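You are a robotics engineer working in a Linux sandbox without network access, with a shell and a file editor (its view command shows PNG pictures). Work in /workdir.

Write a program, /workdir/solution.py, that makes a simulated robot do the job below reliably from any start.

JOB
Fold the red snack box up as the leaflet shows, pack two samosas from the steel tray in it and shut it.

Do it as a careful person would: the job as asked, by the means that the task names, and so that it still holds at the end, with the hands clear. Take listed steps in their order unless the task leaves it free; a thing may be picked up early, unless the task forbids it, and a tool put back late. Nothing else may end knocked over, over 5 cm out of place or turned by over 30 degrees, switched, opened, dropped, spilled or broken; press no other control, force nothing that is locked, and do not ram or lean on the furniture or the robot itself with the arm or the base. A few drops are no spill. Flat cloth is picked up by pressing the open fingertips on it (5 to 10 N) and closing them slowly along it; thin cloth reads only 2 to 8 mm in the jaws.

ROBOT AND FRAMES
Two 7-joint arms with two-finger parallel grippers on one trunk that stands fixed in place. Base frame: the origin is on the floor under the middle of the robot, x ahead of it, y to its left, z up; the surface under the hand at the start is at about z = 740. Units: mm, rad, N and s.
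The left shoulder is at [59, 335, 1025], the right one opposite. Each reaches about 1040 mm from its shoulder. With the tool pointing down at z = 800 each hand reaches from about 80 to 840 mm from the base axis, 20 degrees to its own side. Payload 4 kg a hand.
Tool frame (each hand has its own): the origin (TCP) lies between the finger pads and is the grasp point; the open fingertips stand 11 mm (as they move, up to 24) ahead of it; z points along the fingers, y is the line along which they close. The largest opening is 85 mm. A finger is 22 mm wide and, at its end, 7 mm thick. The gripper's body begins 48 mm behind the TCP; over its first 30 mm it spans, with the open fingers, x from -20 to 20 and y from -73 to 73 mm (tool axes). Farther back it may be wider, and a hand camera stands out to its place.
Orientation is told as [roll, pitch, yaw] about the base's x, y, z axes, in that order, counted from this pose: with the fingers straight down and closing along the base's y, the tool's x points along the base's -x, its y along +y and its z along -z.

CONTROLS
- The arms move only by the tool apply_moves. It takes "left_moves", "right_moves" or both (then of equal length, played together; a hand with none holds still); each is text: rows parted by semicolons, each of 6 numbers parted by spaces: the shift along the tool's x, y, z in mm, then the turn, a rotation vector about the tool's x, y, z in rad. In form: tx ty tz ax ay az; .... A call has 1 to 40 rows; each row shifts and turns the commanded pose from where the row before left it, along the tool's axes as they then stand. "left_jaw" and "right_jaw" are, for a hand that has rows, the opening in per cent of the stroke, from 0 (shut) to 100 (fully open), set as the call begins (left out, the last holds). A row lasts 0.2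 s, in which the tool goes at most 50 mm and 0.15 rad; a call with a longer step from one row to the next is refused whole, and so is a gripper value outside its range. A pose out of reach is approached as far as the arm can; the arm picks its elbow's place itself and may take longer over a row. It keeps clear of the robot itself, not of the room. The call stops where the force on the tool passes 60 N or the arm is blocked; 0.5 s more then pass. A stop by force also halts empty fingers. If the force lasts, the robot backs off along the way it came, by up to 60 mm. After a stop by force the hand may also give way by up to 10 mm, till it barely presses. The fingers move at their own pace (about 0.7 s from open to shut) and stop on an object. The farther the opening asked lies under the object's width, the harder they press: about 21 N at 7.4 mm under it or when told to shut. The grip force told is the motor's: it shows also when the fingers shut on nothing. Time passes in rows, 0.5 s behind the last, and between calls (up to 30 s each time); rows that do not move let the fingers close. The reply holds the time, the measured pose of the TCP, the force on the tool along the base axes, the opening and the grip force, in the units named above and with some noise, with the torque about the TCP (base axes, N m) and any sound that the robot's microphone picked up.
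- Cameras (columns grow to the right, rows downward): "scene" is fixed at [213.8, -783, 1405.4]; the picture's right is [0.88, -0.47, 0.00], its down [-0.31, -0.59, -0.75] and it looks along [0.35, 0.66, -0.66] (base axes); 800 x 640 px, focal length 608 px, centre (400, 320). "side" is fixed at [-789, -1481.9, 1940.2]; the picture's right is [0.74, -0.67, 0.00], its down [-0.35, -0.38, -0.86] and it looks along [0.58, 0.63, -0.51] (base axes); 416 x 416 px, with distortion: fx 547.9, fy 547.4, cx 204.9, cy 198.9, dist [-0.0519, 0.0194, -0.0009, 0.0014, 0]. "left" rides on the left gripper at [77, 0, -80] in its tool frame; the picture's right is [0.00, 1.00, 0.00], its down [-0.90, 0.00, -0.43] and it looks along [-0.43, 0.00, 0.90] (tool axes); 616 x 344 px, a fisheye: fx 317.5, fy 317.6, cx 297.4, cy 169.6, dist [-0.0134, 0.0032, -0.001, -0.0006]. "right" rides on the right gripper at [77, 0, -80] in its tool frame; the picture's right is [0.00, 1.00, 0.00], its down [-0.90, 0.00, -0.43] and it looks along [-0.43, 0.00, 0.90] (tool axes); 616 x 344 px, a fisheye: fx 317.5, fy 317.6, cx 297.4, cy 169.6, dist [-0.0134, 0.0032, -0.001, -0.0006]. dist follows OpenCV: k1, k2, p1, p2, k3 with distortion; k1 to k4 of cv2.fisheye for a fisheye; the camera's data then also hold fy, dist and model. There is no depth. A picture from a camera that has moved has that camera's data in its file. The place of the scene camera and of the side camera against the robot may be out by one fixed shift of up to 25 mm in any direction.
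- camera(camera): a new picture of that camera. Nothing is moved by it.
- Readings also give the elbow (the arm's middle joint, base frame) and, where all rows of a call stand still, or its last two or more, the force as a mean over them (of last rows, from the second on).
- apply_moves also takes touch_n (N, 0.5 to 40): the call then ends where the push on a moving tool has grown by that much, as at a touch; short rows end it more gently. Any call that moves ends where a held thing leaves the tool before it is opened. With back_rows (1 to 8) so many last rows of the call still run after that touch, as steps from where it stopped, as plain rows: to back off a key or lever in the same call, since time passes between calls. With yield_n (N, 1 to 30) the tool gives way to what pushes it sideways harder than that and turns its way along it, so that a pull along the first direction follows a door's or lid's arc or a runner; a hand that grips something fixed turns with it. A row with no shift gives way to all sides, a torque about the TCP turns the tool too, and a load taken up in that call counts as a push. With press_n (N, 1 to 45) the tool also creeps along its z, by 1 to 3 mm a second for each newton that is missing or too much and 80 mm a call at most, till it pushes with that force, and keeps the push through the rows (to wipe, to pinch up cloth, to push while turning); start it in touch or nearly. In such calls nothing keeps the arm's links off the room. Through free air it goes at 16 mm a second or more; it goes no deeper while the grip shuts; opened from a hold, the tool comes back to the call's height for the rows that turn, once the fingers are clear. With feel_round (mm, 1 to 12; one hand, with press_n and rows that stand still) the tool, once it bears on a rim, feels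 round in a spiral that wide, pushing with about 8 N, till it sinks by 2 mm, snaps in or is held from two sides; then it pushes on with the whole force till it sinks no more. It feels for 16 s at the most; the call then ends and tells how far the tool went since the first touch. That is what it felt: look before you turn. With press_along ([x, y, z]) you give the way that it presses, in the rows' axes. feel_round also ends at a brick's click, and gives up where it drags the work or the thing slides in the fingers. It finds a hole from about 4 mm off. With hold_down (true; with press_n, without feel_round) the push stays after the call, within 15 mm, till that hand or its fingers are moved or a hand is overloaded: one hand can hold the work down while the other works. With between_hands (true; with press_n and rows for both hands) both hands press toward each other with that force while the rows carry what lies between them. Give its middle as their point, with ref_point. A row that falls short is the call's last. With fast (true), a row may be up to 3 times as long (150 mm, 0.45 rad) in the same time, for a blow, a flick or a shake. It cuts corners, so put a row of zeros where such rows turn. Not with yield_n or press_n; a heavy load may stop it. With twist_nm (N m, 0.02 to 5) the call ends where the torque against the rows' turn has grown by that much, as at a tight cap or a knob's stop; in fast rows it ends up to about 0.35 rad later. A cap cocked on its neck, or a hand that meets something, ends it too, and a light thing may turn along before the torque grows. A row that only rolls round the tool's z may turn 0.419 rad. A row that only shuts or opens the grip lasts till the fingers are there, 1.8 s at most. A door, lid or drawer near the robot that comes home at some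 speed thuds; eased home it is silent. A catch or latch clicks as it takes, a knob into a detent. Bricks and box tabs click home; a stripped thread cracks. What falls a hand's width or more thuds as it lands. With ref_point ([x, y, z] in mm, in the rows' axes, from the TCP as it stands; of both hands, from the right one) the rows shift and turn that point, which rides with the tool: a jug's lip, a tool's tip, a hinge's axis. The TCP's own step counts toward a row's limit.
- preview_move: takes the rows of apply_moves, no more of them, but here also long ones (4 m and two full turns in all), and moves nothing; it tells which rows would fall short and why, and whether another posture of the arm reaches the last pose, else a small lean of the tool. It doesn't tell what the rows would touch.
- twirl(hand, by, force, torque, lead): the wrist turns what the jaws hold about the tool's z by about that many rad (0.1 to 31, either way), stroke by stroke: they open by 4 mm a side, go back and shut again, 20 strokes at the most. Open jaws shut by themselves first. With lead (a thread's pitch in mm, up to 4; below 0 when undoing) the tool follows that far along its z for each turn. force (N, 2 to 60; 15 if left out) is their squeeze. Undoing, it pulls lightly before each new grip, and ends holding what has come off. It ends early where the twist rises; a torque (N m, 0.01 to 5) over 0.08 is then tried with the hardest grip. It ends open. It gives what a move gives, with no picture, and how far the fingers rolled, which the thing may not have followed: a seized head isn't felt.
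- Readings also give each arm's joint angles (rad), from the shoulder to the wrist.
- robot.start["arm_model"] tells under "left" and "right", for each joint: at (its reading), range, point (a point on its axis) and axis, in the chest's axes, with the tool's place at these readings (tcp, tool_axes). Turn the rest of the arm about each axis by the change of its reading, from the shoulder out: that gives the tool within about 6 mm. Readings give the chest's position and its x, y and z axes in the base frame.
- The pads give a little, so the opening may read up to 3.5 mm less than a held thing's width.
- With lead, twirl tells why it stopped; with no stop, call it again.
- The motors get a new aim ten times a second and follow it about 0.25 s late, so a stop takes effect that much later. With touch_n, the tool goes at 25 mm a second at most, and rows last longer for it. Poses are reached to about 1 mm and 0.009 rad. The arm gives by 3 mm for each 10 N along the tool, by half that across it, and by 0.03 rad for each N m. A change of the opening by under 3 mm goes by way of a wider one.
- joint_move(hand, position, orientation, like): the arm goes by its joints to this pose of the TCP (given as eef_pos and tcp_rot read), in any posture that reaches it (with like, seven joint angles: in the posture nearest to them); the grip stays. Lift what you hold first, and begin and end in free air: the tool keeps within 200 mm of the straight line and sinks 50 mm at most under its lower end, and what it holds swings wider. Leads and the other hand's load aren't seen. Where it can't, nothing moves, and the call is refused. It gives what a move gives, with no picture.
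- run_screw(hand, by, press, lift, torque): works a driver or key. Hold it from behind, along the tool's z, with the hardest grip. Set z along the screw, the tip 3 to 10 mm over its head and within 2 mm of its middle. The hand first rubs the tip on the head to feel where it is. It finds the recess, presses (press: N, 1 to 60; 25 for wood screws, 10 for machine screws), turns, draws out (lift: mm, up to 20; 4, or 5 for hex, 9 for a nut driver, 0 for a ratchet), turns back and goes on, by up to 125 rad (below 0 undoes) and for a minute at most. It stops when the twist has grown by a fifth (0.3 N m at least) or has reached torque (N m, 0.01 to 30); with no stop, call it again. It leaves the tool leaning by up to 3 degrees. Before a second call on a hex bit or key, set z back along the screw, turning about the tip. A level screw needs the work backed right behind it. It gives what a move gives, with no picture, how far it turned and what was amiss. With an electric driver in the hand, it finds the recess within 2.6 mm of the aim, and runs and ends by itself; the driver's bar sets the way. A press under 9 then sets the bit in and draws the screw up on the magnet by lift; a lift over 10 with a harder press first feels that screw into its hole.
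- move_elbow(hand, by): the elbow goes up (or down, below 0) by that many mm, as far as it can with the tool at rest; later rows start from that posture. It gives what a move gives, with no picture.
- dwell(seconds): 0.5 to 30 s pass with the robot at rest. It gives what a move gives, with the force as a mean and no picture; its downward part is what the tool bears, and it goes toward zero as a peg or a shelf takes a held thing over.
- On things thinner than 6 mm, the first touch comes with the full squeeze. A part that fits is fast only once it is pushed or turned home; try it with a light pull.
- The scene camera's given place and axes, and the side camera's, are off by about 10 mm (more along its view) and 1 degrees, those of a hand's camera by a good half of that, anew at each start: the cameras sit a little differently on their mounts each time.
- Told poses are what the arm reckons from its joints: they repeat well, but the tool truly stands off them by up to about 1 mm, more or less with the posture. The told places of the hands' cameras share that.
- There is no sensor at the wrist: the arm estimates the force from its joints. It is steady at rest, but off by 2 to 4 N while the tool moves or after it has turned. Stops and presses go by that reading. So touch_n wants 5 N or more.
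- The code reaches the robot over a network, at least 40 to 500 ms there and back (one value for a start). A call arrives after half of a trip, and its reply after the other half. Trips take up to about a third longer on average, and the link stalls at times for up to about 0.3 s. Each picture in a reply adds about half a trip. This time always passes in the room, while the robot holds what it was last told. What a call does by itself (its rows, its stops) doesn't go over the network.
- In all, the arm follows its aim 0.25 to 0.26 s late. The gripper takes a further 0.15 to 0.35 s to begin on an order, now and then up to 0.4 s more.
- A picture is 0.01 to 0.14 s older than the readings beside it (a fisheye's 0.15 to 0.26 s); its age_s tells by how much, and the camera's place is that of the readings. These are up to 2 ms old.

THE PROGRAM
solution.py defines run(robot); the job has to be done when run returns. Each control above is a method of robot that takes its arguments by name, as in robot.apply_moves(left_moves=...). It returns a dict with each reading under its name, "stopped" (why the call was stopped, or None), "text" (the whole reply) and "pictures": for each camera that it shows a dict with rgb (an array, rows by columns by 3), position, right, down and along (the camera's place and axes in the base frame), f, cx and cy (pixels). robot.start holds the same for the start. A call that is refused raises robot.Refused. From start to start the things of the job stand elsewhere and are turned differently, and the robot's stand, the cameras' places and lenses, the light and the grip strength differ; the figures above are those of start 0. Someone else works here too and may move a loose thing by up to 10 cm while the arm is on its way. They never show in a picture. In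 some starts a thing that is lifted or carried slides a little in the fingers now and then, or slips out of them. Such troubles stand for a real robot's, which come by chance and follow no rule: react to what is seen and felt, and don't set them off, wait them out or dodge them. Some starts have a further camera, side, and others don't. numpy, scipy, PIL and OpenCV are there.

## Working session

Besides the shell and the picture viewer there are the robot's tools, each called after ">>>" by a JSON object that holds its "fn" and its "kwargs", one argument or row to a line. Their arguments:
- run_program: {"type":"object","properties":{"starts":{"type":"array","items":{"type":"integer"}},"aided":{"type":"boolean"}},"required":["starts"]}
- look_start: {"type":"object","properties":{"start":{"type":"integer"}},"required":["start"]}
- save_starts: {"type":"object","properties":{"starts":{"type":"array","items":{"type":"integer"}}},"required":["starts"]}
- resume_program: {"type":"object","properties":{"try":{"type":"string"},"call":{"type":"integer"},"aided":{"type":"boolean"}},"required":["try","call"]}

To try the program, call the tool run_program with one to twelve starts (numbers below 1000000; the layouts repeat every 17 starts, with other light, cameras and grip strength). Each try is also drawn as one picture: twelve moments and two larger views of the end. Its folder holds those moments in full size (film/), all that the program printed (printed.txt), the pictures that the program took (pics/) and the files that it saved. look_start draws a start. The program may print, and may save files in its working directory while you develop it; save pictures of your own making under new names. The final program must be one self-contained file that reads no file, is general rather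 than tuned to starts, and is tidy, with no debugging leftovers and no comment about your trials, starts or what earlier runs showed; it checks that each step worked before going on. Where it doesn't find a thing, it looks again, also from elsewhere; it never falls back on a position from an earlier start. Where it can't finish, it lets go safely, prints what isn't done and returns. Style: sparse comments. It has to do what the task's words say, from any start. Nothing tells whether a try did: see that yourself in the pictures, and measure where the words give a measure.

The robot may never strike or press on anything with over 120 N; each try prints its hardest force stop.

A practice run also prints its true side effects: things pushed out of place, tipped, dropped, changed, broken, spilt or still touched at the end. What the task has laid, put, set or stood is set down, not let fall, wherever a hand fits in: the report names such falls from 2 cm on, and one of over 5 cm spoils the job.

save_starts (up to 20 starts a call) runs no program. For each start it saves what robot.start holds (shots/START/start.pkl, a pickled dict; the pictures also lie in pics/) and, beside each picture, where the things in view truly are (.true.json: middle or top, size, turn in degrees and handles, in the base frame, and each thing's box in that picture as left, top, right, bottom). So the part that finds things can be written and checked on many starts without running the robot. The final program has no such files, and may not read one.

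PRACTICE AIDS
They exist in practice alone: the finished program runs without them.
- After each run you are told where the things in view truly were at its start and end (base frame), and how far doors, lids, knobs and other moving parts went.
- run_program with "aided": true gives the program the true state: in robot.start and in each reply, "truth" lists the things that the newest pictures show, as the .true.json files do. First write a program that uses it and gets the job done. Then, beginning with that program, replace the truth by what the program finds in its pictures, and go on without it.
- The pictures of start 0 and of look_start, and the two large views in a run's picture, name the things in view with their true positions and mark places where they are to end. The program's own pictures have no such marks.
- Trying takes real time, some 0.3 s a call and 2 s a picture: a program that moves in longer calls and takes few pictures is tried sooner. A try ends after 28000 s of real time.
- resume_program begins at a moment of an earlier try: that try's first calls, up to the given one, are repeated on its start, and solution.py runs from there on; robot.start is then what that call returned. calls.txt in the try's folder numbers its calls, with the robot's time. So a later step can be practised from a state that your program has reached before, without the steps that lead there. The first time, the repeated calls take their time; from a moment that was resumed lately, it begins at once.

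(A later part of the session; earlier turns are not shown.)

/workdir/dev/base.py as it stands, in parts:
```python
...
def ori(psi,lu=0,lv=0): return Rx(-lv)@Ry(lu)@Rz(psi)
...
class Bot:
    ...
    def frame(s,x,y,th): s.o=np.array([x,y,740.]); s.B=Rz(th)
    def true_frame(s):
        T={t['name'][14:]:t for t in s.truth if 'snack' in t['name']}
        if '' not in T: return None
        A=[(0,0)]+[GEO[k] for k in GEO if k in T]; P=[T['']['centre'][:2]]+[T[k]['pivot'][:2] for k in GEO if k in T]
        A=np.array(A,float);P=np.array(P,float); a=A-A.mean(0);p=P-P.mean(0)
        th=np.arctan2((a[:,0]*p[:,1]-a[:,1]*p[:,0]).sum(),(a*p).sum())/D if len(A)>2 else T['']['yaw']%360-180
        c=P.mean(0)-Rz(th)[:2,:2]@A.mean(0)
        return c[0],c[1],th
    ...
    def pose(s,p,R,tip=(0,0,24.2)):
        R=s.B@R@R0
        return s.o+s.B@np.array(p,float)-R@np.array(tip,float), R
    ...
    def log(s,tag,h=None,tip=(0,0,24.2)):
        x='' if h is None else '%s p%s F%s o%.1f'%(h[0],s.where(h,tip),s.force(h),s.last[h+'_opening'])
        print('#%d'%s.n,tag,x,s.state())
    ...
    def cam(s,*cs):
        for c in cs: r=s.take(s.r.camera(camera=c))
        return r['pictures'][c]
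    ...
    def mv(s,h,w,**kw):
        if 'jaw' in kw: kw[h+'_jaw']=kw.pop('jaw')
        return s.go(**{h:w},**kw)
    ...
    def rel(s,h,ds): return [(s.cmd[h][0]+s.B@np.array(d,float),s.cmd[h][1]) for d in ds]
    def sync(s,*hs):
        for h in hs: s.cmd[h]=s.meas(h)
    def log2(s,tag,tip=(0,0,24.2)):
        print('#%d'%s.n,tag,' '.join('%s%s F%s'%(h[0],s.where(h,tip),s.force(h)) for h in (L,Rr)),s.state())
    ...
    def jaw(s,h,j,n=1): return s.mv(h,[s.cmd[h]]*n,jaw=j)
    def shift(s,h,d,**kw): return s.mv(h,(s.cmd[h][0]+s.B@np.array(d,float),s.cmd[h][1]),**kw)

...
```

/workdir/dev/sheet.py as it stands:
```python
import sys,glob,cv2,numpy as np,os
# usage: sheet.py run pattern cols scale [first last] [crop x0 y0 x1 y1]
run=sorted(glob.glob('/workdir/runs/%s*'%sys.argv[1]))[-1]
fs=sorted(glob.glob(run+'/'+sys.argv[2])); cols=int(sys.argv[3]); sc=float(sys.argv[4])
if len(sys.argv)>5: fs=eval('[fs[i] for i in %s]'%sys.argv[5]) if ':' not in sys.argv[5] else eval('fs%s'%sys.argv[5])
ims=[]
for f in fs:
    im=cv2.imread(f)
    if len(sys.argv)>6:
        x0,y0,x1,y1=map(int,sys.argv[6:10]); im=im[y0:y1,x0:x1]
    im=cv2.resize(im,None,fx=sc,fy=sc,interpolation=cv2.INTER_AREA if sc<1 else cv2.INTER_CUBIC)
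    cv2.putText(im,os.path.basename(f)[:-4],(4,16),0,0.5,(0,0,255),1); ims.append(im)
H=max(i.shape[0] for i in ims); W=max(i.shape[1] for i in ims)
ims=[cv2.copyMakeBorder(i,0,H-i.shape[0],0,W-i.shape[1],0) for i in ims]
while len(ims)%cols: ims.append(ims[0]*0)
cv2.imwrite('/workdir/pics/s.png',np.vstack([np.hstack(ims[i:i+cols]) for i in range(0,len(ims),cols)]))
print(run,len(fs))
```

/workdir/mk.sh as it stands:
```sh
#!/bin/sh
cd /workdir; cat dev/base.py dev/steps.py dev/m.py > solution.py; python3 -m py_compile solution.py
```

>>> {"fn": "resume_program", "kwargs": {
  "try": "027_start14",
  "call": 94,
  "aided": true
}}

```text
start 14: the program ran to its end; ended at 228 s after 6 calls; force stops 0; side effects: snack box front is still touched; snack box inner is still touched; picture: runs/029_start14/film.png
truly, at the start (base frame, mm): red snack box middle [411.0, -46.0, 741.0], turned -178.0 degrees; samosa middle [455.0, 287.0, 753.0], turned -8.0 degrees; red snack box inside top [411.0, -48.0, 743.0], turned -178.0 degrees; samosa middle [484.0, 365.0, 753.0], turned 152.0 degrees; steel tray middle [471.0, 327.0, 745.0], turned -20.0 degrees; red snack box left back ear middle [536.0, -157.0, 741.0], turned to 0.0 degrees (shut 90.0, open 0.0); red baby t-shirt middle [723.0, 417.0, 760.0], its own corners (two of the hem, then the upper outer ends) [[679.0, 438.0, 741.0], [711.0, 435.0, 742.0], [661.0, 448.0, 743.0], [754.0, 363.0, 741.0]], the middle of its top edge [730.0, 486.0, 742.0], 28% lying open; red snack box left side middle [533.0, -42.0, 741.0], turned to 0.0 degrees (shut 90.0, open 0.0); leaflet middle [742.0, -67.0, 873.0], turned -87.0 degrees; red snack box back wall middle [415.0, -162.0, 741.0], turned to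 -0.0 degrees (shut 90.0, open 0.0); red snack box left lid wing middle [530.0, -273.0, 741.0], turned to 0.0 degrees (shut 90.0, open 0.0); red snack box lid middle [419.0, -273.0, 741.0], turned to 0.0 degrees (shut 90.0, open 0.0); red snack box left front ear middle [528.0, 76.0, 741.0], turned to -0.0 degrees (shut 90.0, open 0.0); red snack box right back ear middle [294.0, -165.0, 741.0], turned to 0.0 degrees (shut 90.0, open 0.0); red snack box front wall middle [408.0, 70.0, 741.0], turned to -0.0 degrees (shut 90.0, open 0.0); red snack box inner wall middle [406.0, 126.0, 741.0], turned to 0.0 degrees (shut 90.0, open 0.0)
truly, at the end (base frame, mm): red snack box middle [414.0, -46.0, 742.0], turned -178.0 degrees; samosa middle [455.0, 287.0, 753.0], turned -8.0 degrees; red snack box inside top [414.0, -48.0, 743.0], turned -178.0 degrees; samosa middle [484.0, 365.0, 753.0], turned 152.0 degrees; red snack box wall top middle [410.0, 42.0, 792.0], turned to 59.4 degrees (shut 90.0, open 0.0); red snack box inner wall middle [411.0, 39.0, 770.0], turned to 120.0 degrees (shut 90.0, open 0.0); red snack box front wall middle [410.0, 45.0, 766.0], turned to 90.5 degrees (shut 90.0, open 0.0); red snack box left side middle [511.0, -43.0, 766.0], turned to 87.9 degrees (shut 90.0, open 0.0); red snack box left front ear middle [479.0, 44.0, 767.0], turned to 90.0 degrees (shut 90.0, open 0.0); red snack box right front ear middle [342.0, 39.0, 767.0], turned to 90.0 degrees (shut 90.0, open 0.0); red snack box left back ear middle [488.0, -138.0, 768.0], turned to 77.4 degrees (shut 90.0, open 0.0); red snack box back wall middle [418.0, -163.0, 742.0], turned to -0.3 degrees (shut 90.0, open 0.0); red snack box right side middle [316.0, -50.0, 766.0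], turned to 87.9 degrees (shut 90.0, open 0.0); red snack box right back ear middle [347.0, -142.0, 768.0], turned to 78.7 degrees (shut 90.0, open 0.0); red snack box lid middle [422.0, -274.0, 742.0], turned to -0.0 degrees (shut 90.0, open 0.0); red snack box left lid wing middle [533.0, -273.0, 742.0], turned to -0.0 degrees (shut 90.0, open 0.0)
truly, parts that move: red snack box left back ear turns from 90 (shut) to 0 (open) degrees: 0 at the start, 0 to 77.4 on the way, 77.4 at the end; red snack box left side turns from 90 (shut) to 0 (open) degrees: 0 at the start, 0 to 87.9 on the way, 87.9 at the end; red snack box back wall turns from 90 (shut) to 0 (open) degrees: -0 at the start, -0.3 to 0.3 on the way, -0.3 at the end; red snack box left lid wing turns from 90 (shut) to 0 (open) degrees: 0 at the start, 0 to 0 on the way, -0 at the end; red snack box lid turns from 90 (shut) to 0 (open) degrees: 0 at the start, -0.3 to 0 on the way, -0 at the end; red snack box left front ear turns from 90 (shut) to 0 (open) degrees: -0 at the start, -0 to 90 on the way, 90 at the end; red snack box right back ear turns from 90 (shut) to 0 (open) degrees: 0 at the start, 0 to 78.7 on the way, 78.7 at the end; red snack box front wall turns from 90 (shut) to 0 (open) degrees: -0 at the start, -0 to 90.5 on the way, 90.5 at the end
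#4 x l p[ 1.3 88.4 19.3] F[-3.6  4.  11.2] o9.1 Sf=87.9 Sn=87.9 Eff=90 Efn=90 F=90.5 T=59.3 I=120.1 | box 0.0 0.0 0.0 z1 t0
#6 x l p[ 1.4 88.4 19.3] F[-3.8  3.7 10.4] o9.1 Sf=87.9 Sn=87.9 Eff=90 Efn=90 F=90.5 T=59.4 I=120 | box 0.0 0.0 0.0 z1 t0
red snack box wall top [array([-0.3, 88.5, 52. ]), array([-0.2, 91.5, 50. ])] 59.4
red snack box inner wall [array([ 0.6, 85.4, 30. ]), array([ 0.6, 85.4, 54. ])] 120.0
red snack box front wall [array([-0.2, 91.5, 26. ]), array([-0.2, 91.5,  1. ])] 90.5
red snack box left front ear [array([68.7, 87.9, 27. ]), array([97.8, 88.8, 27. ])] 90.0
red snack box right front ear [array([-68.4,  88. ,  27. ]), array([-97.4,  88.1,  27. ])] 90.0
red snack box back wall [array([   0.1, -116.7,    2. ]), array([ -0. , -91.7,   2. ])] -0.3
```

```bash
cd /workdir; python3 dev/sheet.py 029 'pics/*right.png' 1 1.8
```

```text
/workdir/runs/029_start14 2
```

View /workdir/pics/s.png

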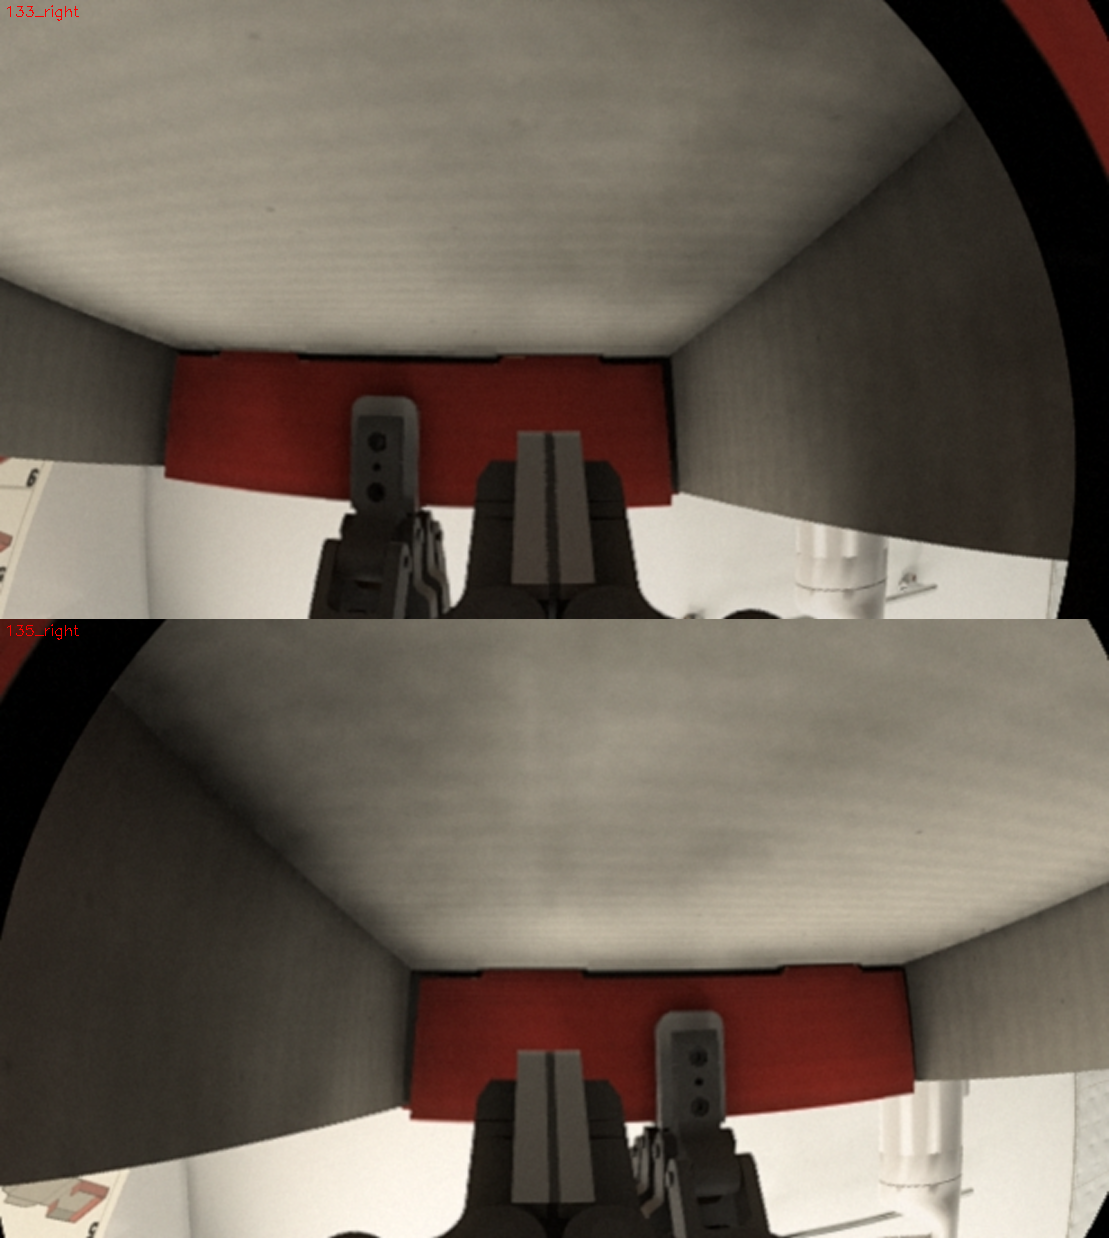

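```bash
cd /workdir; cat > dev/m.py <<'E'
def main(robot):
    b=Bot(robot); b.frame(413,-45.6,2.0); b.cam('scene'); b.frame(*b.true_frame()); b.only='Sf Sn Eff Efn F T I'
    b.shift(L,(0,2.5,3)); b.log('relax',L)
    for o in (4,7.5,11,7.5,4,8.5,12,9,6,0):
        b.jaw(L,o/.85,5); b.log('o %s %s'%(o,b.last['left_grasp_force']),L)
    b.jaw(L,40,3); b.log('open',L); b.shift(L,(0,0,100)); b.log('up',L)
    b.cam('scene','left')
E
./mk.sh
```

```text
(no output)
```

>>> {"fn": "resume_program", "kwargs": {
  "try": "027_start14",
  "call": 94,
  "aided": true
}}

```text
start 14: the program ran to its end; ended at 245 s after 16 calls; force stops 0; side effects: snack box is still touched; picture: runs/030_start14/film.png
truly, at the start (base frame, mm): red snack box middle [411.0, -46.0, 741.0], turned -178.0 degrees; samosa middle [455.0, 287.0, 753.0], turned -8.0 degrees; red snack box inside top [411.0, -48.0, 743.0], turned -178.0 degrees; samosa middle [484.0, 365.0, 753.0], turned 152.0 degrees; steel tray middle [471.0, 327.0, 745.0], turned -20.0 degrees; red snack box left back ear middle [536.0, -157.0, 741.0], turned to 0.0 degrees (shut 90.0, open 0.0); red baby t-shirt middle [723.0, 417.0, 760.0], its own corners (two of the hem, then the upper outer ends) [[679.0, 438.0, 741.0], [711.0, 435.0, 742.0], [661.0, 448.0, 743.0], [754.0, 363.0, 741.0]], the middle of its top edge [730.0, 486.0, 742.0], 28% lying open; red snack box left side middle [533.0, -42.0, 741.0], turned to 0.0 degrees (shut 90.0, open 0.0); leaflet middle [742.0, -67.0, 873.0], turned -87.0 degrees; red snack box back wall middle [415.0, -162.0, 741.0], turned to -0.0 degrees (shut 90.0, open 0.0); red snack box left lid wing middle [530.0, -273.0, 741.0], turned to 0.0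 degrees (shut 90.0, open 0.0); red snack box lid middle [419.0, -273.0, 741.0], turned to 0.0 degrees (shut 90.0, open 0.0); red snack box left front ear middle [528.0, 76.0, 741.0], turned to -0.0 degrees (shut 90.0, open 0.0); red snack box right back ear middle [294.0, -165.0, 741.0], turned to 0.0 degrees (shut 90.0, open 0.0); red snack box front wall middle [408.0, 70.0, 741.0], turned to -0.0 degrees (shut 90.0, open 0.0); red snack box inner wall middle [406.0, 126.0, 741.0], turned to 0.0 degrees (shut 90.0, open 0.0)
truly, at the end (base frame, mm): red snack box middle [414.0, -46.0, 741.0], turned -178.0 degrees; samosa middle [455.0, 287.0, 753.0], turned -8.0 degrees; red snack box inside top [414.0, -48.0, 743.0], turned -178.0 degrees; samosa middle [484.0, 365.0, 753.0], turned 152.0 degrees; red snack box back wall middle [418.0, -162.0, 742.0], turned to 0.3 degrees (shut 90.0, open 0.0); red snack box right back ear middle [345.0, -142.0, 769.0], turned to 78.7 degrees (shut 90.0, open 0.0); red snack box left back ear middle [491.0, -137.0, 770.0], turned to 77.4 degrees (shut 90.0, open 0.0); red snack box inner wall middle [410.0, 54.0, 796.0], turned to 71.5 degrees (shut 90.0, open 0.0); red snack box wall top middle [409.0, 76.0, 784.0], turned to 33.3 degrees (shut 90.0, open 0.0); red snack box right side middle [314.0, -50.0, 766.0], turned to 82.8 degrees (shut 90.0, open 0.0); red snack box left side middle [514.0, -42.0, 766.0], turned to 81.0 degrees (shut 90.0, open 0.0); red snack box front wall middle [410.0, 61.0, 761.0], turned to 51.8 degrees (shut 90.0, open 0.0); red snack box left front ear middle [482.0, 50.0, 770.0], turned to 80.4 degrees (shut 90.0, open 0.0); red snack box right front ear middle [339.0, 44.0, 769.0], turned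 to 81.7 degrees (shut 90.0, open 0.0); red snack box lid middle [423.0, -273.0, 742.0], turned to -0.3 degrees (shut 90.0, open 0.0); red snack box right lid wing middle [312.0, -281.0, 742.0], turned to -0.0 degrees (shut 90.0, open 0.0)
truly, parts that move: red snack box left back ear turns from 90 (shut) to 0 (open) degrees: 0 at the start, 0 to 77.4 on the way, 77.4 at the end; red snack box left side turns from 90 (shut) to 0 (open) degrees: 0 at the start, 0 to 87.9 on the way, 81 at the end; red snack box back wall turns from 90 (shut) to 0 (open) degrees: -0 at the start, -0 to 0.3 on the way, 0.3 at the end; red snack box left lid wing turns from 90 (shut) to 0 (open) degrees: 0 at the start, 0 to 0 on the way, 0 at the end; red snack box lid turns from 90 (shut) to 0 (open) degrees: 0 at the start, -0.3 to 0 on the way, -0.3 at the end; red snack box left front ear turns from 90 (shut) to 0 (open) degrees: -0 at the start, -0 to 90 on the way, 80.4 at the end; red snack box right back ear turns from 90 (shut) to 0 (open) degrees: 0 at the start, 0 to 78.7 on the way, 78.7 at the end; red snack box front wall turns from 90 (shut) to 0 (open) degrees: -0 at the start, -0 to 90.5 on the way, 51.8 at the end
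#2 relax l p[ 1.3 88.5 19.4] F[-0.4 -0.9  4. ] o9.1 Sf=87.8 Sn=87.8 Eff=90 Efn=90 F=90.5 T=58.8 I=120.6 | box 0.0 0.0 0.0 z0 t0
#3 o 4 32.8 l p[ 1.3 88.5 19.4] F[ 0.3  0.4 -0.4] o9.1 Sf=87.8 Sn=87.8 Eff=90 Efn=90 F=90.5 T=59 I=120.4 | box 0.0 0.2 0.2 z0 t0
#4 o 7.5 9.7 l p[ 1.1 88.4 19.4] F[-0.2  2.   0.3] o9.1 Sf=87.9 Sn=87.9 Eff=90 Efn=90 F=90.5 T=58.6 I=120.6 | box 0.0 0.2 0.2 z0 t0
#5 o 11 4.0 l p[ 1.4 87.1 19.3] F[-1.8 -1.2 -0.1] o12.2 Sf=87.7 Sn=87.8 Eff=89.9 Efn=89.9 F=90.4 T=52 I=121.4 | box 0.0 0.2 0.2 z0 t0
#6 o 7.5 8.4 l p[ 1.3 88.7 19.4] F[ 1.9  1.  -0.1] o9.1 Sf=87.9 Sn=87.9 Eff=90 Efn=90 F=90.5 T=59.2 I=120.1 | box 0.0 0.2 0.2 z0 t0
#7 o 4 24.2 l p[ 1.2 88.7 19.4] F[2.1 1.  0.4] o9.1 Sf=87.9 Sn=87.9 Eff=90 Efn=90 F=90.5 T=59.5 I=119.9 | box 0.0 0.2 0.2 z0 t0
#8 o 8.5 8.5 l p[-0.7 88.1 19.7] F[-2.3 -1.7  1.1] o10.5 Sf=87.8 Sn=87.8 Eff=90 Efn=90 F=90.5 T=55.5 I=121.6 | box 0.0 0.2 0.2 z0 t0
#9 o 12 1.6 l p[-0.2 87.4 19.9] F[-2.1 -1.7 -0.2] o12.2 Sf=87.8 Sn=87.8 Eff=89.7 Efn=89.7 F=90.2 T=54.5 I=118.6 | box 0.0 0.2 0.2 z0 t0
#10 o 9 4.6 l p[-0.2 88.1 19.5] F[-2.7 -1.6 -0.3] o10.5 Sf=87.8 Sn=87.8 Eff=90 Efn=90 F=90.5 T=56.6 I=120.5 | box 0.0 0.4 0.2 z0 t0
#11 o 6 17.2 l p[-0.2 88.7 19.3] F[-4.1  0.4 -0.3] o9.1 Sf=87.9 Sn=87.9 Eff=90 Efn=90 F=90.5 T=58.9 I=120.5 | box 0.0 0.4 0.2 z0 t0
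#12 o 0 44.5 l p[-0.1 88.7 19.3] F[-4.2  0.1 -0.6] o9.1 Sf=87.9 Sn=87.9 Eff=89.9 Efn=89.9 F=90.5 T=59.2 I=120.2 | box 0.0 0.4 0.2 z0 t0
#13 open l p[ 1.1 88.  20.1] F[ 1.3 -1.8  2. ] o33.9 Sf=87.7 Sn=87.7 Eff=89.4 Efn=89.4 F=88.5 T=48.4 I=106.8 | box 0.0 0.6 0.2 z0 t0
#14 up l p[  0.6  91.5 116. ] F[0.2 0.9 0.2] o33.6 Sf=81 Sn=82.8 Eff=80.4 Efn=81.7 F=51.8 T=33.3 I=71.5 | box 0.0 0.6 0.2 z0 t0
```

```bash
cd /workdir; cat > dev/m.py <<'E'
def main(robot):
    b=Bot(robot); b.frame(413,-45.6,2.0); b.cam('scene'); b.frame(*b.true_frame()); b.only='Sf Sn Eff Efn F T I'
    b.shift(L,(0,2.5,3)); b.jaw(L,7/.85,3); b.log('relax',L)
    b.mv(Rr,b.rel(Rr,[(0,0,20),(0,0,100)])); b.sync(Rr)
    R=ori(90,-20,-30); tip=(0,0,24.2)
    b.mv(Rr,[b.pose((-90,0,90),R),b.pose((-75,80,70),R)]); b.log2('over')
    for k in range(7):
        b.shift(Rr,(0,0,-4),step=2); b.log2('press')
    b.shift(Rr,(-20,-40,70))
    b.jaw(L,40,3); b.log('open',L); b.shift(L,(0,0,100)); b.log('up',L)
    b.cam('scene','left')
E
./mk.sh
```

```text
(no output)
```

>>> {"fn": "resume_program", "kwargs": {
  "try": "027_start14",
  "call": 94,
  "aided": true
}}

```text
start 14: the program ran to its end; ended at 229 s after 6 calls; force stops 0; side effects: snack box front is still touched; snack box inner is still touched; picture: runs/031_start14/film.png
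truly, at the start (base frame, mm): red snack box middle [411.0, -46.0, 741.0], turned -178.0 degrees; samosa middle [455.0, 287.0, 753.0], turned -8.0 degrees; red snack box inside top [411.0, -48.0, 743.0], turned -178.0 degrees; samosa middle [484.0, 365.0, 753.0], turned 152.0 degrees; steel tray middle [471.0, 327.0, 745.0], turned -20.0 degrees; red snack box left back ear middle [536.0, -157.0, 741.0], turned to 0.0 degrees (shut 90.0, open 0.0); red baby t-shirt middle [723.0, 417.0, 760.0], its own corners (two of the hem, then the upper outer ends) [[679.0, 438.0, 741.0], [711.0, 435.0, 742.0], [661.0, 448.0, 743.0], [754.0, 363.0, 741.0]], the middle of its top edge [730.0, 486.0, 742.0], 28% lying open; red snack box left side middle [533.0, -42.0, 741.0], turned to 0.0 degrees (shut 90.0, open 0.0); leaflet middle [742.0, -67.0, 873.0], turned -87.0 degrees; red snack box back wall middle [415.0, -162.0, 741.0], turned to -0.0 degrees (shut 90.0, open 0.0); red snack box left lid wing middle [530.0, -273.0, 741.0], turned to 0.0 degrees (shut 90.0, open 0.0); red snack box lid middle [419.0, -273.0, 741.0], turned to 0.0 degrees (shut 90.0, open 0.0); red snack box left front ear middle [528.0, 76.0, 741.0], turned to -0.0 degrees (shut 90.0, open 0.0); red snack box right back ear middle [294.0, -165.0, 741.0], turned to 0.0 degrees (shut 90.0, open 0.0); red snack box front wall middle [408.0, 70.0, 741.0], turned to -0.0 degrees (shut 90.0, open 0.0); red snack box inner wall middle [406.0, 126.0, 741.0], turned to 0.0 degrees (shut 90.0, open 0.0)
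truly, at the end (base frame, mm): red snack box middle [413.0, -46.0, 742.0], turned -178.0 degrees; samosa middle [455.0, 287.0, 753.0], turned -8.0 degrees; red snack box inside top [414.0, -48.0, 743.0], turned -178.0 degrees; samosa middle [484.0, 365.0, 753.0], turned 152.0 degrees; red snack box wall top middle [410.0, 42.0, 792.0], turned to 59.4 degrees (shut 90.0, open 0.0); red snack box inner wall middle [410.0, 39.0, 770.0], turned to 120.0 degrees (shut 90.0, open 0.0); red snack box front wall middle [410.0, 45.0, 766.0], turned to 90.5 degrees (shut 90.0, open 0.0); red snack box left front ear middle [478.0, 44.0, 767.0], turned to 90.0 degrees (shut 90.0, open 0.0); red snack box right front ear middle [342.0, 39.0, 767.0], turned to 90.0 degrees (shut 90.0, open 0.0); red snack box right side middle [316.0, -50.0, 767.0], turned to 87.9 degrees (shut 90.0, open 0.0); red snack box right back ear middle [347.0, -142.0, 768.0], turned to 78.7 degrees (shut 90.0, open 0.0); red snack box left side middle [511.0, -43.0, 767.0], turned to 87.9 degrees (shut 90.0, open 0.0); red snack box back wall middle [418.0, -162.0, 742.0], turned to -0.4 degrees (shut 90.0, open 0.0); red snack box left back ear middle [487.0, -138.0, 768.0], turned to 77.4 degrees (shut 90.0, open 0.0); red snack box right lid wing middle [311.0, -281.0, 742.0], turned to -0.0 degrees (shut 90.0, open 0.0); red snack box lid middle [422.0, -273.0, 742.0], turned to 0.0 degrees (shut 90.0, open 0.0)
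truly, parts that move: red snack box left back ear turns from 90 (shut) to 0 (open) degrees: 0 at the start, 0 to 77.4 on the way, 77.4 at the end; red snack box left side turns from 90 (shut) to 0 (open) degrees: 0 at the start, 0 to 87.9 on the way, 87.9 at the end; red snack box back wall turns from 90 (shut) to 0 (open) degrees: -0 at the start, -0.4 to 0.3 on the way, -0.4 at the end; red snack box left lid wing turns from 90 (shut) to 0 (open) degrees: 0 at the start, 0 to 0 on the way, 0 at the end; red snack box lid turns from 90 (shut) to 0 (open) degrees: 0 at the start, -0.3 to 0 on the way, 0 at the end; red snack box left front ear turns from 90 (shut) to 0 (open) degrees: -0 at the start, -0 to 90 on the way, 90 at the end; red snack box right back ear turns from 90 (shut) to 0 (open) degrees: 0 at the start, 0 to 78.7 on the way, 78.7 at the end; red snack box front wall turns from 90 (shut) to 0 (open) degrees: -0 at the start, -0 to 90.5 on the way, 90.5 at the end
#3 relax l p[ 1.3 88.4 19.4] F[ 0.4  0.7 -0.3] o9.1 Sf=87.8 Sn=87.8 Eff=90 Efn=90 F=90.5 T=59 I=120.4 | box 0.0 0.2 0.2 z0 t0
   >> right hand out of reach, approached as far as the arm can: row 14 (row 14: joint 4 at its end (1 is at the shoulder); short by 5.0 mm and 0.052 rad)
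#5 ABORT l[ 1.3 88.5 19.4] F[-1.2  1.8 -0.2] r[-75.9  -4.1  90.2] F[ 1.8 -1.6  0.7] Sf=87.9 Sn=87.9 Eff=90 Efn=90 F=90.5 T=59.4 I=120 | box -0.2 0.0 0.0 z1 t0
```

```bash
cd /workdir; ls; cat mk.sh; cat dev/base.py; cat dev/steps.py; cat dev/m.py
```

```text
__pycache__
dev
mk.sh
pics
runs
shots
solution.py
start0
#!/bin/sh
cd /workdir; cat dev/base.py dev/steps.py dev/m.py > solution.py; python3 -m py_compile solution.py
import numpy as np, cv2, json, pickle, os
from scipy.spatial.transform import Rotation as Rot
np.set_printoptions(precision=1, suppress=True, linewidth=200)
R0 = np.diag([-1.0, 1.0, -1.0])
def rpy2R(r): return Rot.from_euler('xyz', r).as_matrix() @ R0
def R2rpy(R): return Rot.from_matrix(R @ R0).as_euler('xyz')
D = np.pi/180
def Rx(a): return Rot.from_rotvec([a*D,0,0]).as_matrix()
def Ry(a): return Rot.from_rotvec([0,a*D,0]).as_matrix()
def Rz(a): return Rot.from_rotvec([0,0,a*D]).as_matrix()
L,Rr='left','right'
SHORT={'left side':'Sf','right side':'Sn','left front ear':'Eff','right front ear':'Efn','left back ear':'Ebf','right back ear':'Ebn','front wall':'F','wall top':'T','inner wall':'I','back wall':'B','lid':'Lid','left lid wing':'Wf','right lid wing':'Wn','lid flap':'Tk'}
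GEO={'back wall':(0,-91.6),'front wall':(0,91.6),'left side':(96.5,0),'right side':(-96.5,0)}
def tipz(opening):
    return float(np.interp(opening,[0,15,30,45,60,75,85],[24.2,24.2,23.4,21.7,18.9,14.7,11]))

CUT={L:-30,Rr:20}
def ori(psi,lu=0,lv=0): return Rx(-lv)@Ry(lu)@Rz(psi)
def split(h,R):
    Q=R@R0; up=Q[:,2]; ax=np.cross([0,0,1],up); n=np.linalg.norm(ax)
    sw=ax/n*np.arctan2(n,up[2]) if n>1e-9 else np.zeros(3)
    T=Rot.from_rotvec(sw).as_matrix().T@Q
    return sw,(np.arctan2(T[1,0],T[0,0])/D-CUT[h])%360+CUT[h]
def join(sw,psi): return Rot.from_rotvec(sw).as_matrix()@Rz(psi)@R0
class Short(Exception): pass
class Bot:
    def __init__(s, robot):
        s.r = robot; s.last = robot.start; s.truth=robot.start.get('truth',[])
        if 'left_eef_pos' not in s.last: s.last=robot.dwell(seconds=0.5)
        s.cmd = {h: s.meas(h) for h in (L,Rr)}
        s.o=np.array([0,0,740.]); s.B=np.eye(3); s.n=0; s.bias={}; s.only=None
    def frame(s,x,y,th): s.o=np.array([x,y,740.]); s.B=Rz(th)
    def true_frame(s):
        T={t['name'][14:]:t for t in s.truth if 'snack' in t['name']}
        if '' not in T: return None
        A=[(0,0)]+[GEO[k] for k in GEO if k in T]; P=[T['']['centre'][:2]]+[T[k]['pivot'][:2] for k in GEO if k in T]
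        A=np.array(A,float);P=np.array(P,float); a=A-A.mean(0);p=P-P.mean(0)
        th=np.arctan2((a[:,0]*p[:,1]-a[:,1]*p[:,0]).sum(),(a*p).sum())/D if len(A)>2 else T['']['yaw']%360-180
        c=P.mean(0)-Rz(th)[:2,:2]@A.mean(0)
        return c[0],c[1],th
    def state(s):
        T={t['name'][14:]:t for t in s.truth if 'snack' in t['name']}
        f=s.true_frame()
        out=' '.join('%s=%.4g'%(v,T[k]['now']) for k,v in SHORT.items() if k in T and abs(T[k]['now'])>0.5 and (not s.only or v in s.only.split()))
        if f:
            q=s.B.T@(np.array([f[0],f[1],740])-s.o)
            out+=' | box %.1f %.1f %.1f z%d t%s'%(q[0],q[1],f[2]-np.arctan2(s.B[1,0],s.B[0,0])/D,T['']['centre'][2]-741,T['']['tilt'])
        return out
    def meas(s, h):
        return np.array(s.last[h+'_eef_pos'], float), rpy2R(s.last[h+'_tcp_rot'])
    def force(s,h): return s.B.T@np.array(s.last[h+'_contact_force'])
    def pose(s,p,R,tip=(0,0,24.2)):
        R=s.B@R@R0
        return s.o+s.B@np.array(p,float)-R@np.array(tip,float), R
    def where(s,h,tip=(0,0,24.2)):
        p,R=s.meas(h); return s.B.T@(p+R@np.array(tip,float)-s.o)
    def log(s,tag,h=None,tip=(0,0,24.2)):
        x='' if h is None else '%s p%s F%s o%.1f'%(h[0],s.where(h,tip),s.force(h),s.last[h+'_opening'])
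        print('#%d'%s.n,tag,x,s.state())
    def take(s,r):
        s.n+=1
        if 'truth' in r: s.truth=r['truth']
        if 'left_eef_pos' in r: s.last=r
        for line in r['text'].split('\n'):
            if not line.startswith(('t:','left_','right_','chest','left joints','right joints','taken','stops so far')): print('   >>',line[:70] if 0 else line[:250]) if 'as much as was asked' not in line else 0
        return r
    def cam(s,*cs):
        for c in cs: r=s.take(s.r.camera(camera=c))
        return r['pictures'][c]
    def dwell(s,t=0.5): return s.take(s.r.dwell(seconds=t))
    def count(s,h,a,b,step,turn):
        w=np.linalg.norm(Rot.from_matrix(a[1].T@b[1]).as_rotvec())
        if w>0.7:
            (s0,p0),(s1,p1)=split(h,a[1]),split(h,b[1]); w=np.linalg.norm(s1-s0)+abs(p1-p0)*D
        return max(1,int(np.ceil(max(np.linalg.norm(b[0]-a[0])/step,w/turn))))
    def rows(s, h, a, b, n):
        (p,R),(q,S)=a,b
        w=Rot.from_matrix(R.T@S).as_rotvec()
        if np.linalg.norm(w)>0.7:
            (s0,p0),(s1,p1)=split(h,R),split(h,S)
            return [(p+(q-p)*k/n, join(s0+(s1-s0)*k/n,p0+(p1-p0)*k/n)) for k in range(1,n+1)]
        return [(p+(q-p)*k/n, R@Rot.from_rotvec(w*k/n).as_matrix()) for k in range(1,n+1)]
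    def unwind(s):
        W={}
        for h,sg in ((L,-1),(Rr,1)):
            j=s.last[h+'_joint angles'][6]; p,R=s.cmd[h]
            if abs(j)>2: W[h]=[(p,Rz(-sg*np.sign(j)*a)@R) for a in (35,70)]
        if W: s.go(**W)
    def text(s, a, path):
        out=[]
        for b in path:
            t=a[1].T@(b[0]-a[0]); w=Rot.from_matrix(a[1].T@b[1]).as_rotvec()
            out.append('%.3f %.3f %.3f %.5f %.5f %.5f'%(*t,*w)); a=b
        return '; '.join(out)
    def go(s, left=None, right=None, step=40, turn=0.14, **kw):
        W={h:(w if isinstance(w,list) else [w]) for h,w in ((L,left),(Rr,right)) if w is not None}
        m=max(len(w) for w in W.values())
        W={h:[s.cmd[h]]+w+[w[-1]]*(m-len(w)) for h,w in W.items()}
        path={h:[] for h in W}
        for i in range(m):
            n=max(s.count(h,w[i],w[i+1],step,turn) for h,w in W.items())
            for h,w in W.items(): path[h]+=s.rows(h,w[i],w[i+1],n)
        N=len(path[h])
        for k in range(0,N,40):
            s.take(s.r.apply_moves(**{h+'_moves':s.text(s.cmd[h],path[h][k:k+40]) for h in W},**kw))
            for h in W: s.cmd[h]=path[h][k:k+40][-1]
            if s.last['stopped'] or 'press_n' in kw or 'out of reach' in s.last['text']:
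                for h in W: s.cmd[h]=s.meas(h)
            if 'out of reach' in s.last['text'] or (s.last['stopped'] and not ({'touch_n','press_n','twist_nm'}&set(kw))): s.log2('ABORT'); raise Short()
            if s.last['stopped']: break
        return s.last
    def mv(s,h,w,**kw):
        if 'jaw' in kw: kw[h+'_jaw']=kw.pop('jaw')
        return s.go(**{h:w},**kw)
    def hold(s,h,f=15,bias=(0,0)):
        s.shift(h,(0,0,-30),step=3,touch_n=5); s.bias[h]=bias
        return s.mv(h,s.rel(h,[(0,0,0)]*4+[(*bias,0)]*5),press_n=f,hold_down=True,press_along=s.along(h,(0,0,-1)))
    def release(s,h,up=100):
        u,v=s.bias.get(h,(0,0)); s.mv(h,s.rel(h,[(-u,-v,0),(-u,-v,10),(-u,-v,20),(-u,-v,30),(-u,-v,up)])); s.sync(h)
    def along(s,h,d): return [float(x) for x in s.cmd[h][1].T@s.B@np.array(d,float)]
    def rel(s,h,ds): return [(s.cmd[h][0]+s.B@np.array(d,float),s.cmd[h][1]) for d in ds]
    def sync(s,*hs):
        for h in hs: s.cmd[h]=s.meas(h)
    def log2(s,tag,tip=(0,0,24.2)):
        print('#%d'%s.n,tag,' '.join('%s%s F%s'%(h[0],s.where(h,tip),s.force(h)) for h in (L,Rr)),s.state())
    def joints(s): print('  J',*[np.array(s.last[h+'_joint angles'])/D for h in (L,Rr)])
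    def jaw(s,h,j,n=1): return s.mv(h,[s.cmd[h]]*n,jaw=j)
    def shift(s,h,d,**kw): return s.mv(h,(s.cmd[h][0]+s.B@np.array(d,float),s.cmd[h][1]),**kw)

def run(robot):
    try: main(robot)
    except Short: robot.camera(camera='scene')

SIDE=96.5; WALL=49.
def pad(s): return (0,42.5*s,11)
def arc(a,r=WALL): return np.array([r*(1-np.cos(a*D)),r*np.sin(a*D)])
def fold_side(b,s,over=144):
    RL=ori(180,0,30)
    R=ori(90,3*s); tip=pad(-s)
    b.go(left=b.pose((-30*s,45,100),RL),right=b.pose((150*s,5,100),R,tip),left_jaw=0,right_jaw=100); b.sync(L,Rr)
    b.go(left=b.pose((-30*s,45,15),RL),right=b.pose((150*s,5,8),R,tip))
    b.hold(L,42,(-10 if s<0 else 4,5)); 
    b.sync(Rr)
    b.go(right=[b.pose((150*s,5,-1.5),R,tip),b.pose((132.5*s,5,-1.5),R,tip)],step=5); b.log('press',Rr,tip)
    b.go(right=[b.pose(((132.5-arc(a)[0])*s,5,arc(a)[1]),R,tip) for a in range(4,41,4)]); b.log('lift',Rr,tip)
    b.go(right=[b.pose((150*s,5,25),R,tip),b.pose((152*s,-30,3),R,tip)],step=10); 
    path=[b.pose(((145.5-5-arc(a)[0])*s,-30,max(3,arc(a)[1]-11)),R,tip) for a in range(15,76,6)]
    b.go(right=path); 
    def at(a,r=39): return b.pose(((SIDE+r*np.cos(a*D)+(1.5-2)*np.sin(a*D))*s,-30,1.5+r*np.sin(a*D)-(1.5-2)*np.cos(a*D)),R,tip)
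    b.go(right=[at(a) for a in list(range(82,over,8))+[over+3]]); b.log('over',Rr,tip)
    b.dwell(6); b.log('over',Rr,tip)
    b.go(right=[at(a) for a in list(range(over-10,60,-12))]); 
    b.shift(Rr,(0,0,70)); b.release(L); b.sync(L,Rr); b.log('up')

def fold_ear(b,h,s,e,R,over=135):
    Rt=R@R0
    def at(g,z=10,r=40,gap=0):
        d=np.array([-s*np.sin(g*D),e*np.cos(g*D),0]); n=np.array([s*np.cos(g*D),e*np.sin(g*D),0])
        rho=11*abs(n@Rt[:,0])+7*abs(n@Rt[:,1])
        return b.pose(np.array([(SIDE+1.5)*s,88.3*e,z])+r*d+(1.5+rho+gap)*n,R)
    b.mv(h,[at(0,100,gap=24)],jaw=0); b.sync(h)
    b.mv(h,[at(0,gap=24),at(0,gap=8)]+[at(g) for g in np.linspace(5,over,14)],step=20); b.log('ear',h)
    b.dwell(5); b.log('ear',h)
    b.mv(h,[at(g) for g in np.linspace(over-15,60,5)]+[at(60,100)],step=20); b.log('  off')
def main(robot):
    b=Bot(robot); b.frame(413,-45.6,2.0); b.cam('scene'); b.frame(*b.true_frame()); b.only='Sf Sn Eff Efn F T I'
    b.shift(L,(0,2.5,3)); b.jaw(L,7/.85,3); b.log('relax',L)
    b.mv(Rr,b.rel(Rr,[(0,0,20),(0,0,100)])); b.sync(Rr)
    R=ori(90,-20,-30); tip=(0,0,24.2)
    b.mv(Rr,[b.pose((-90,0,90),R),b.pose((-75,80,70),R)]); b.log2('over')
    for k in range(7):
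        b.shift(Rr,(0,0,-4),step=2); b.log2('press')
    b.shift(Rr,(-20,-40,70))
    b.jaw(L,40,3); b.log('open',L); b.shift(L,(0,0,100)); b.log('up',L)
    b.cam('scene','left')
```

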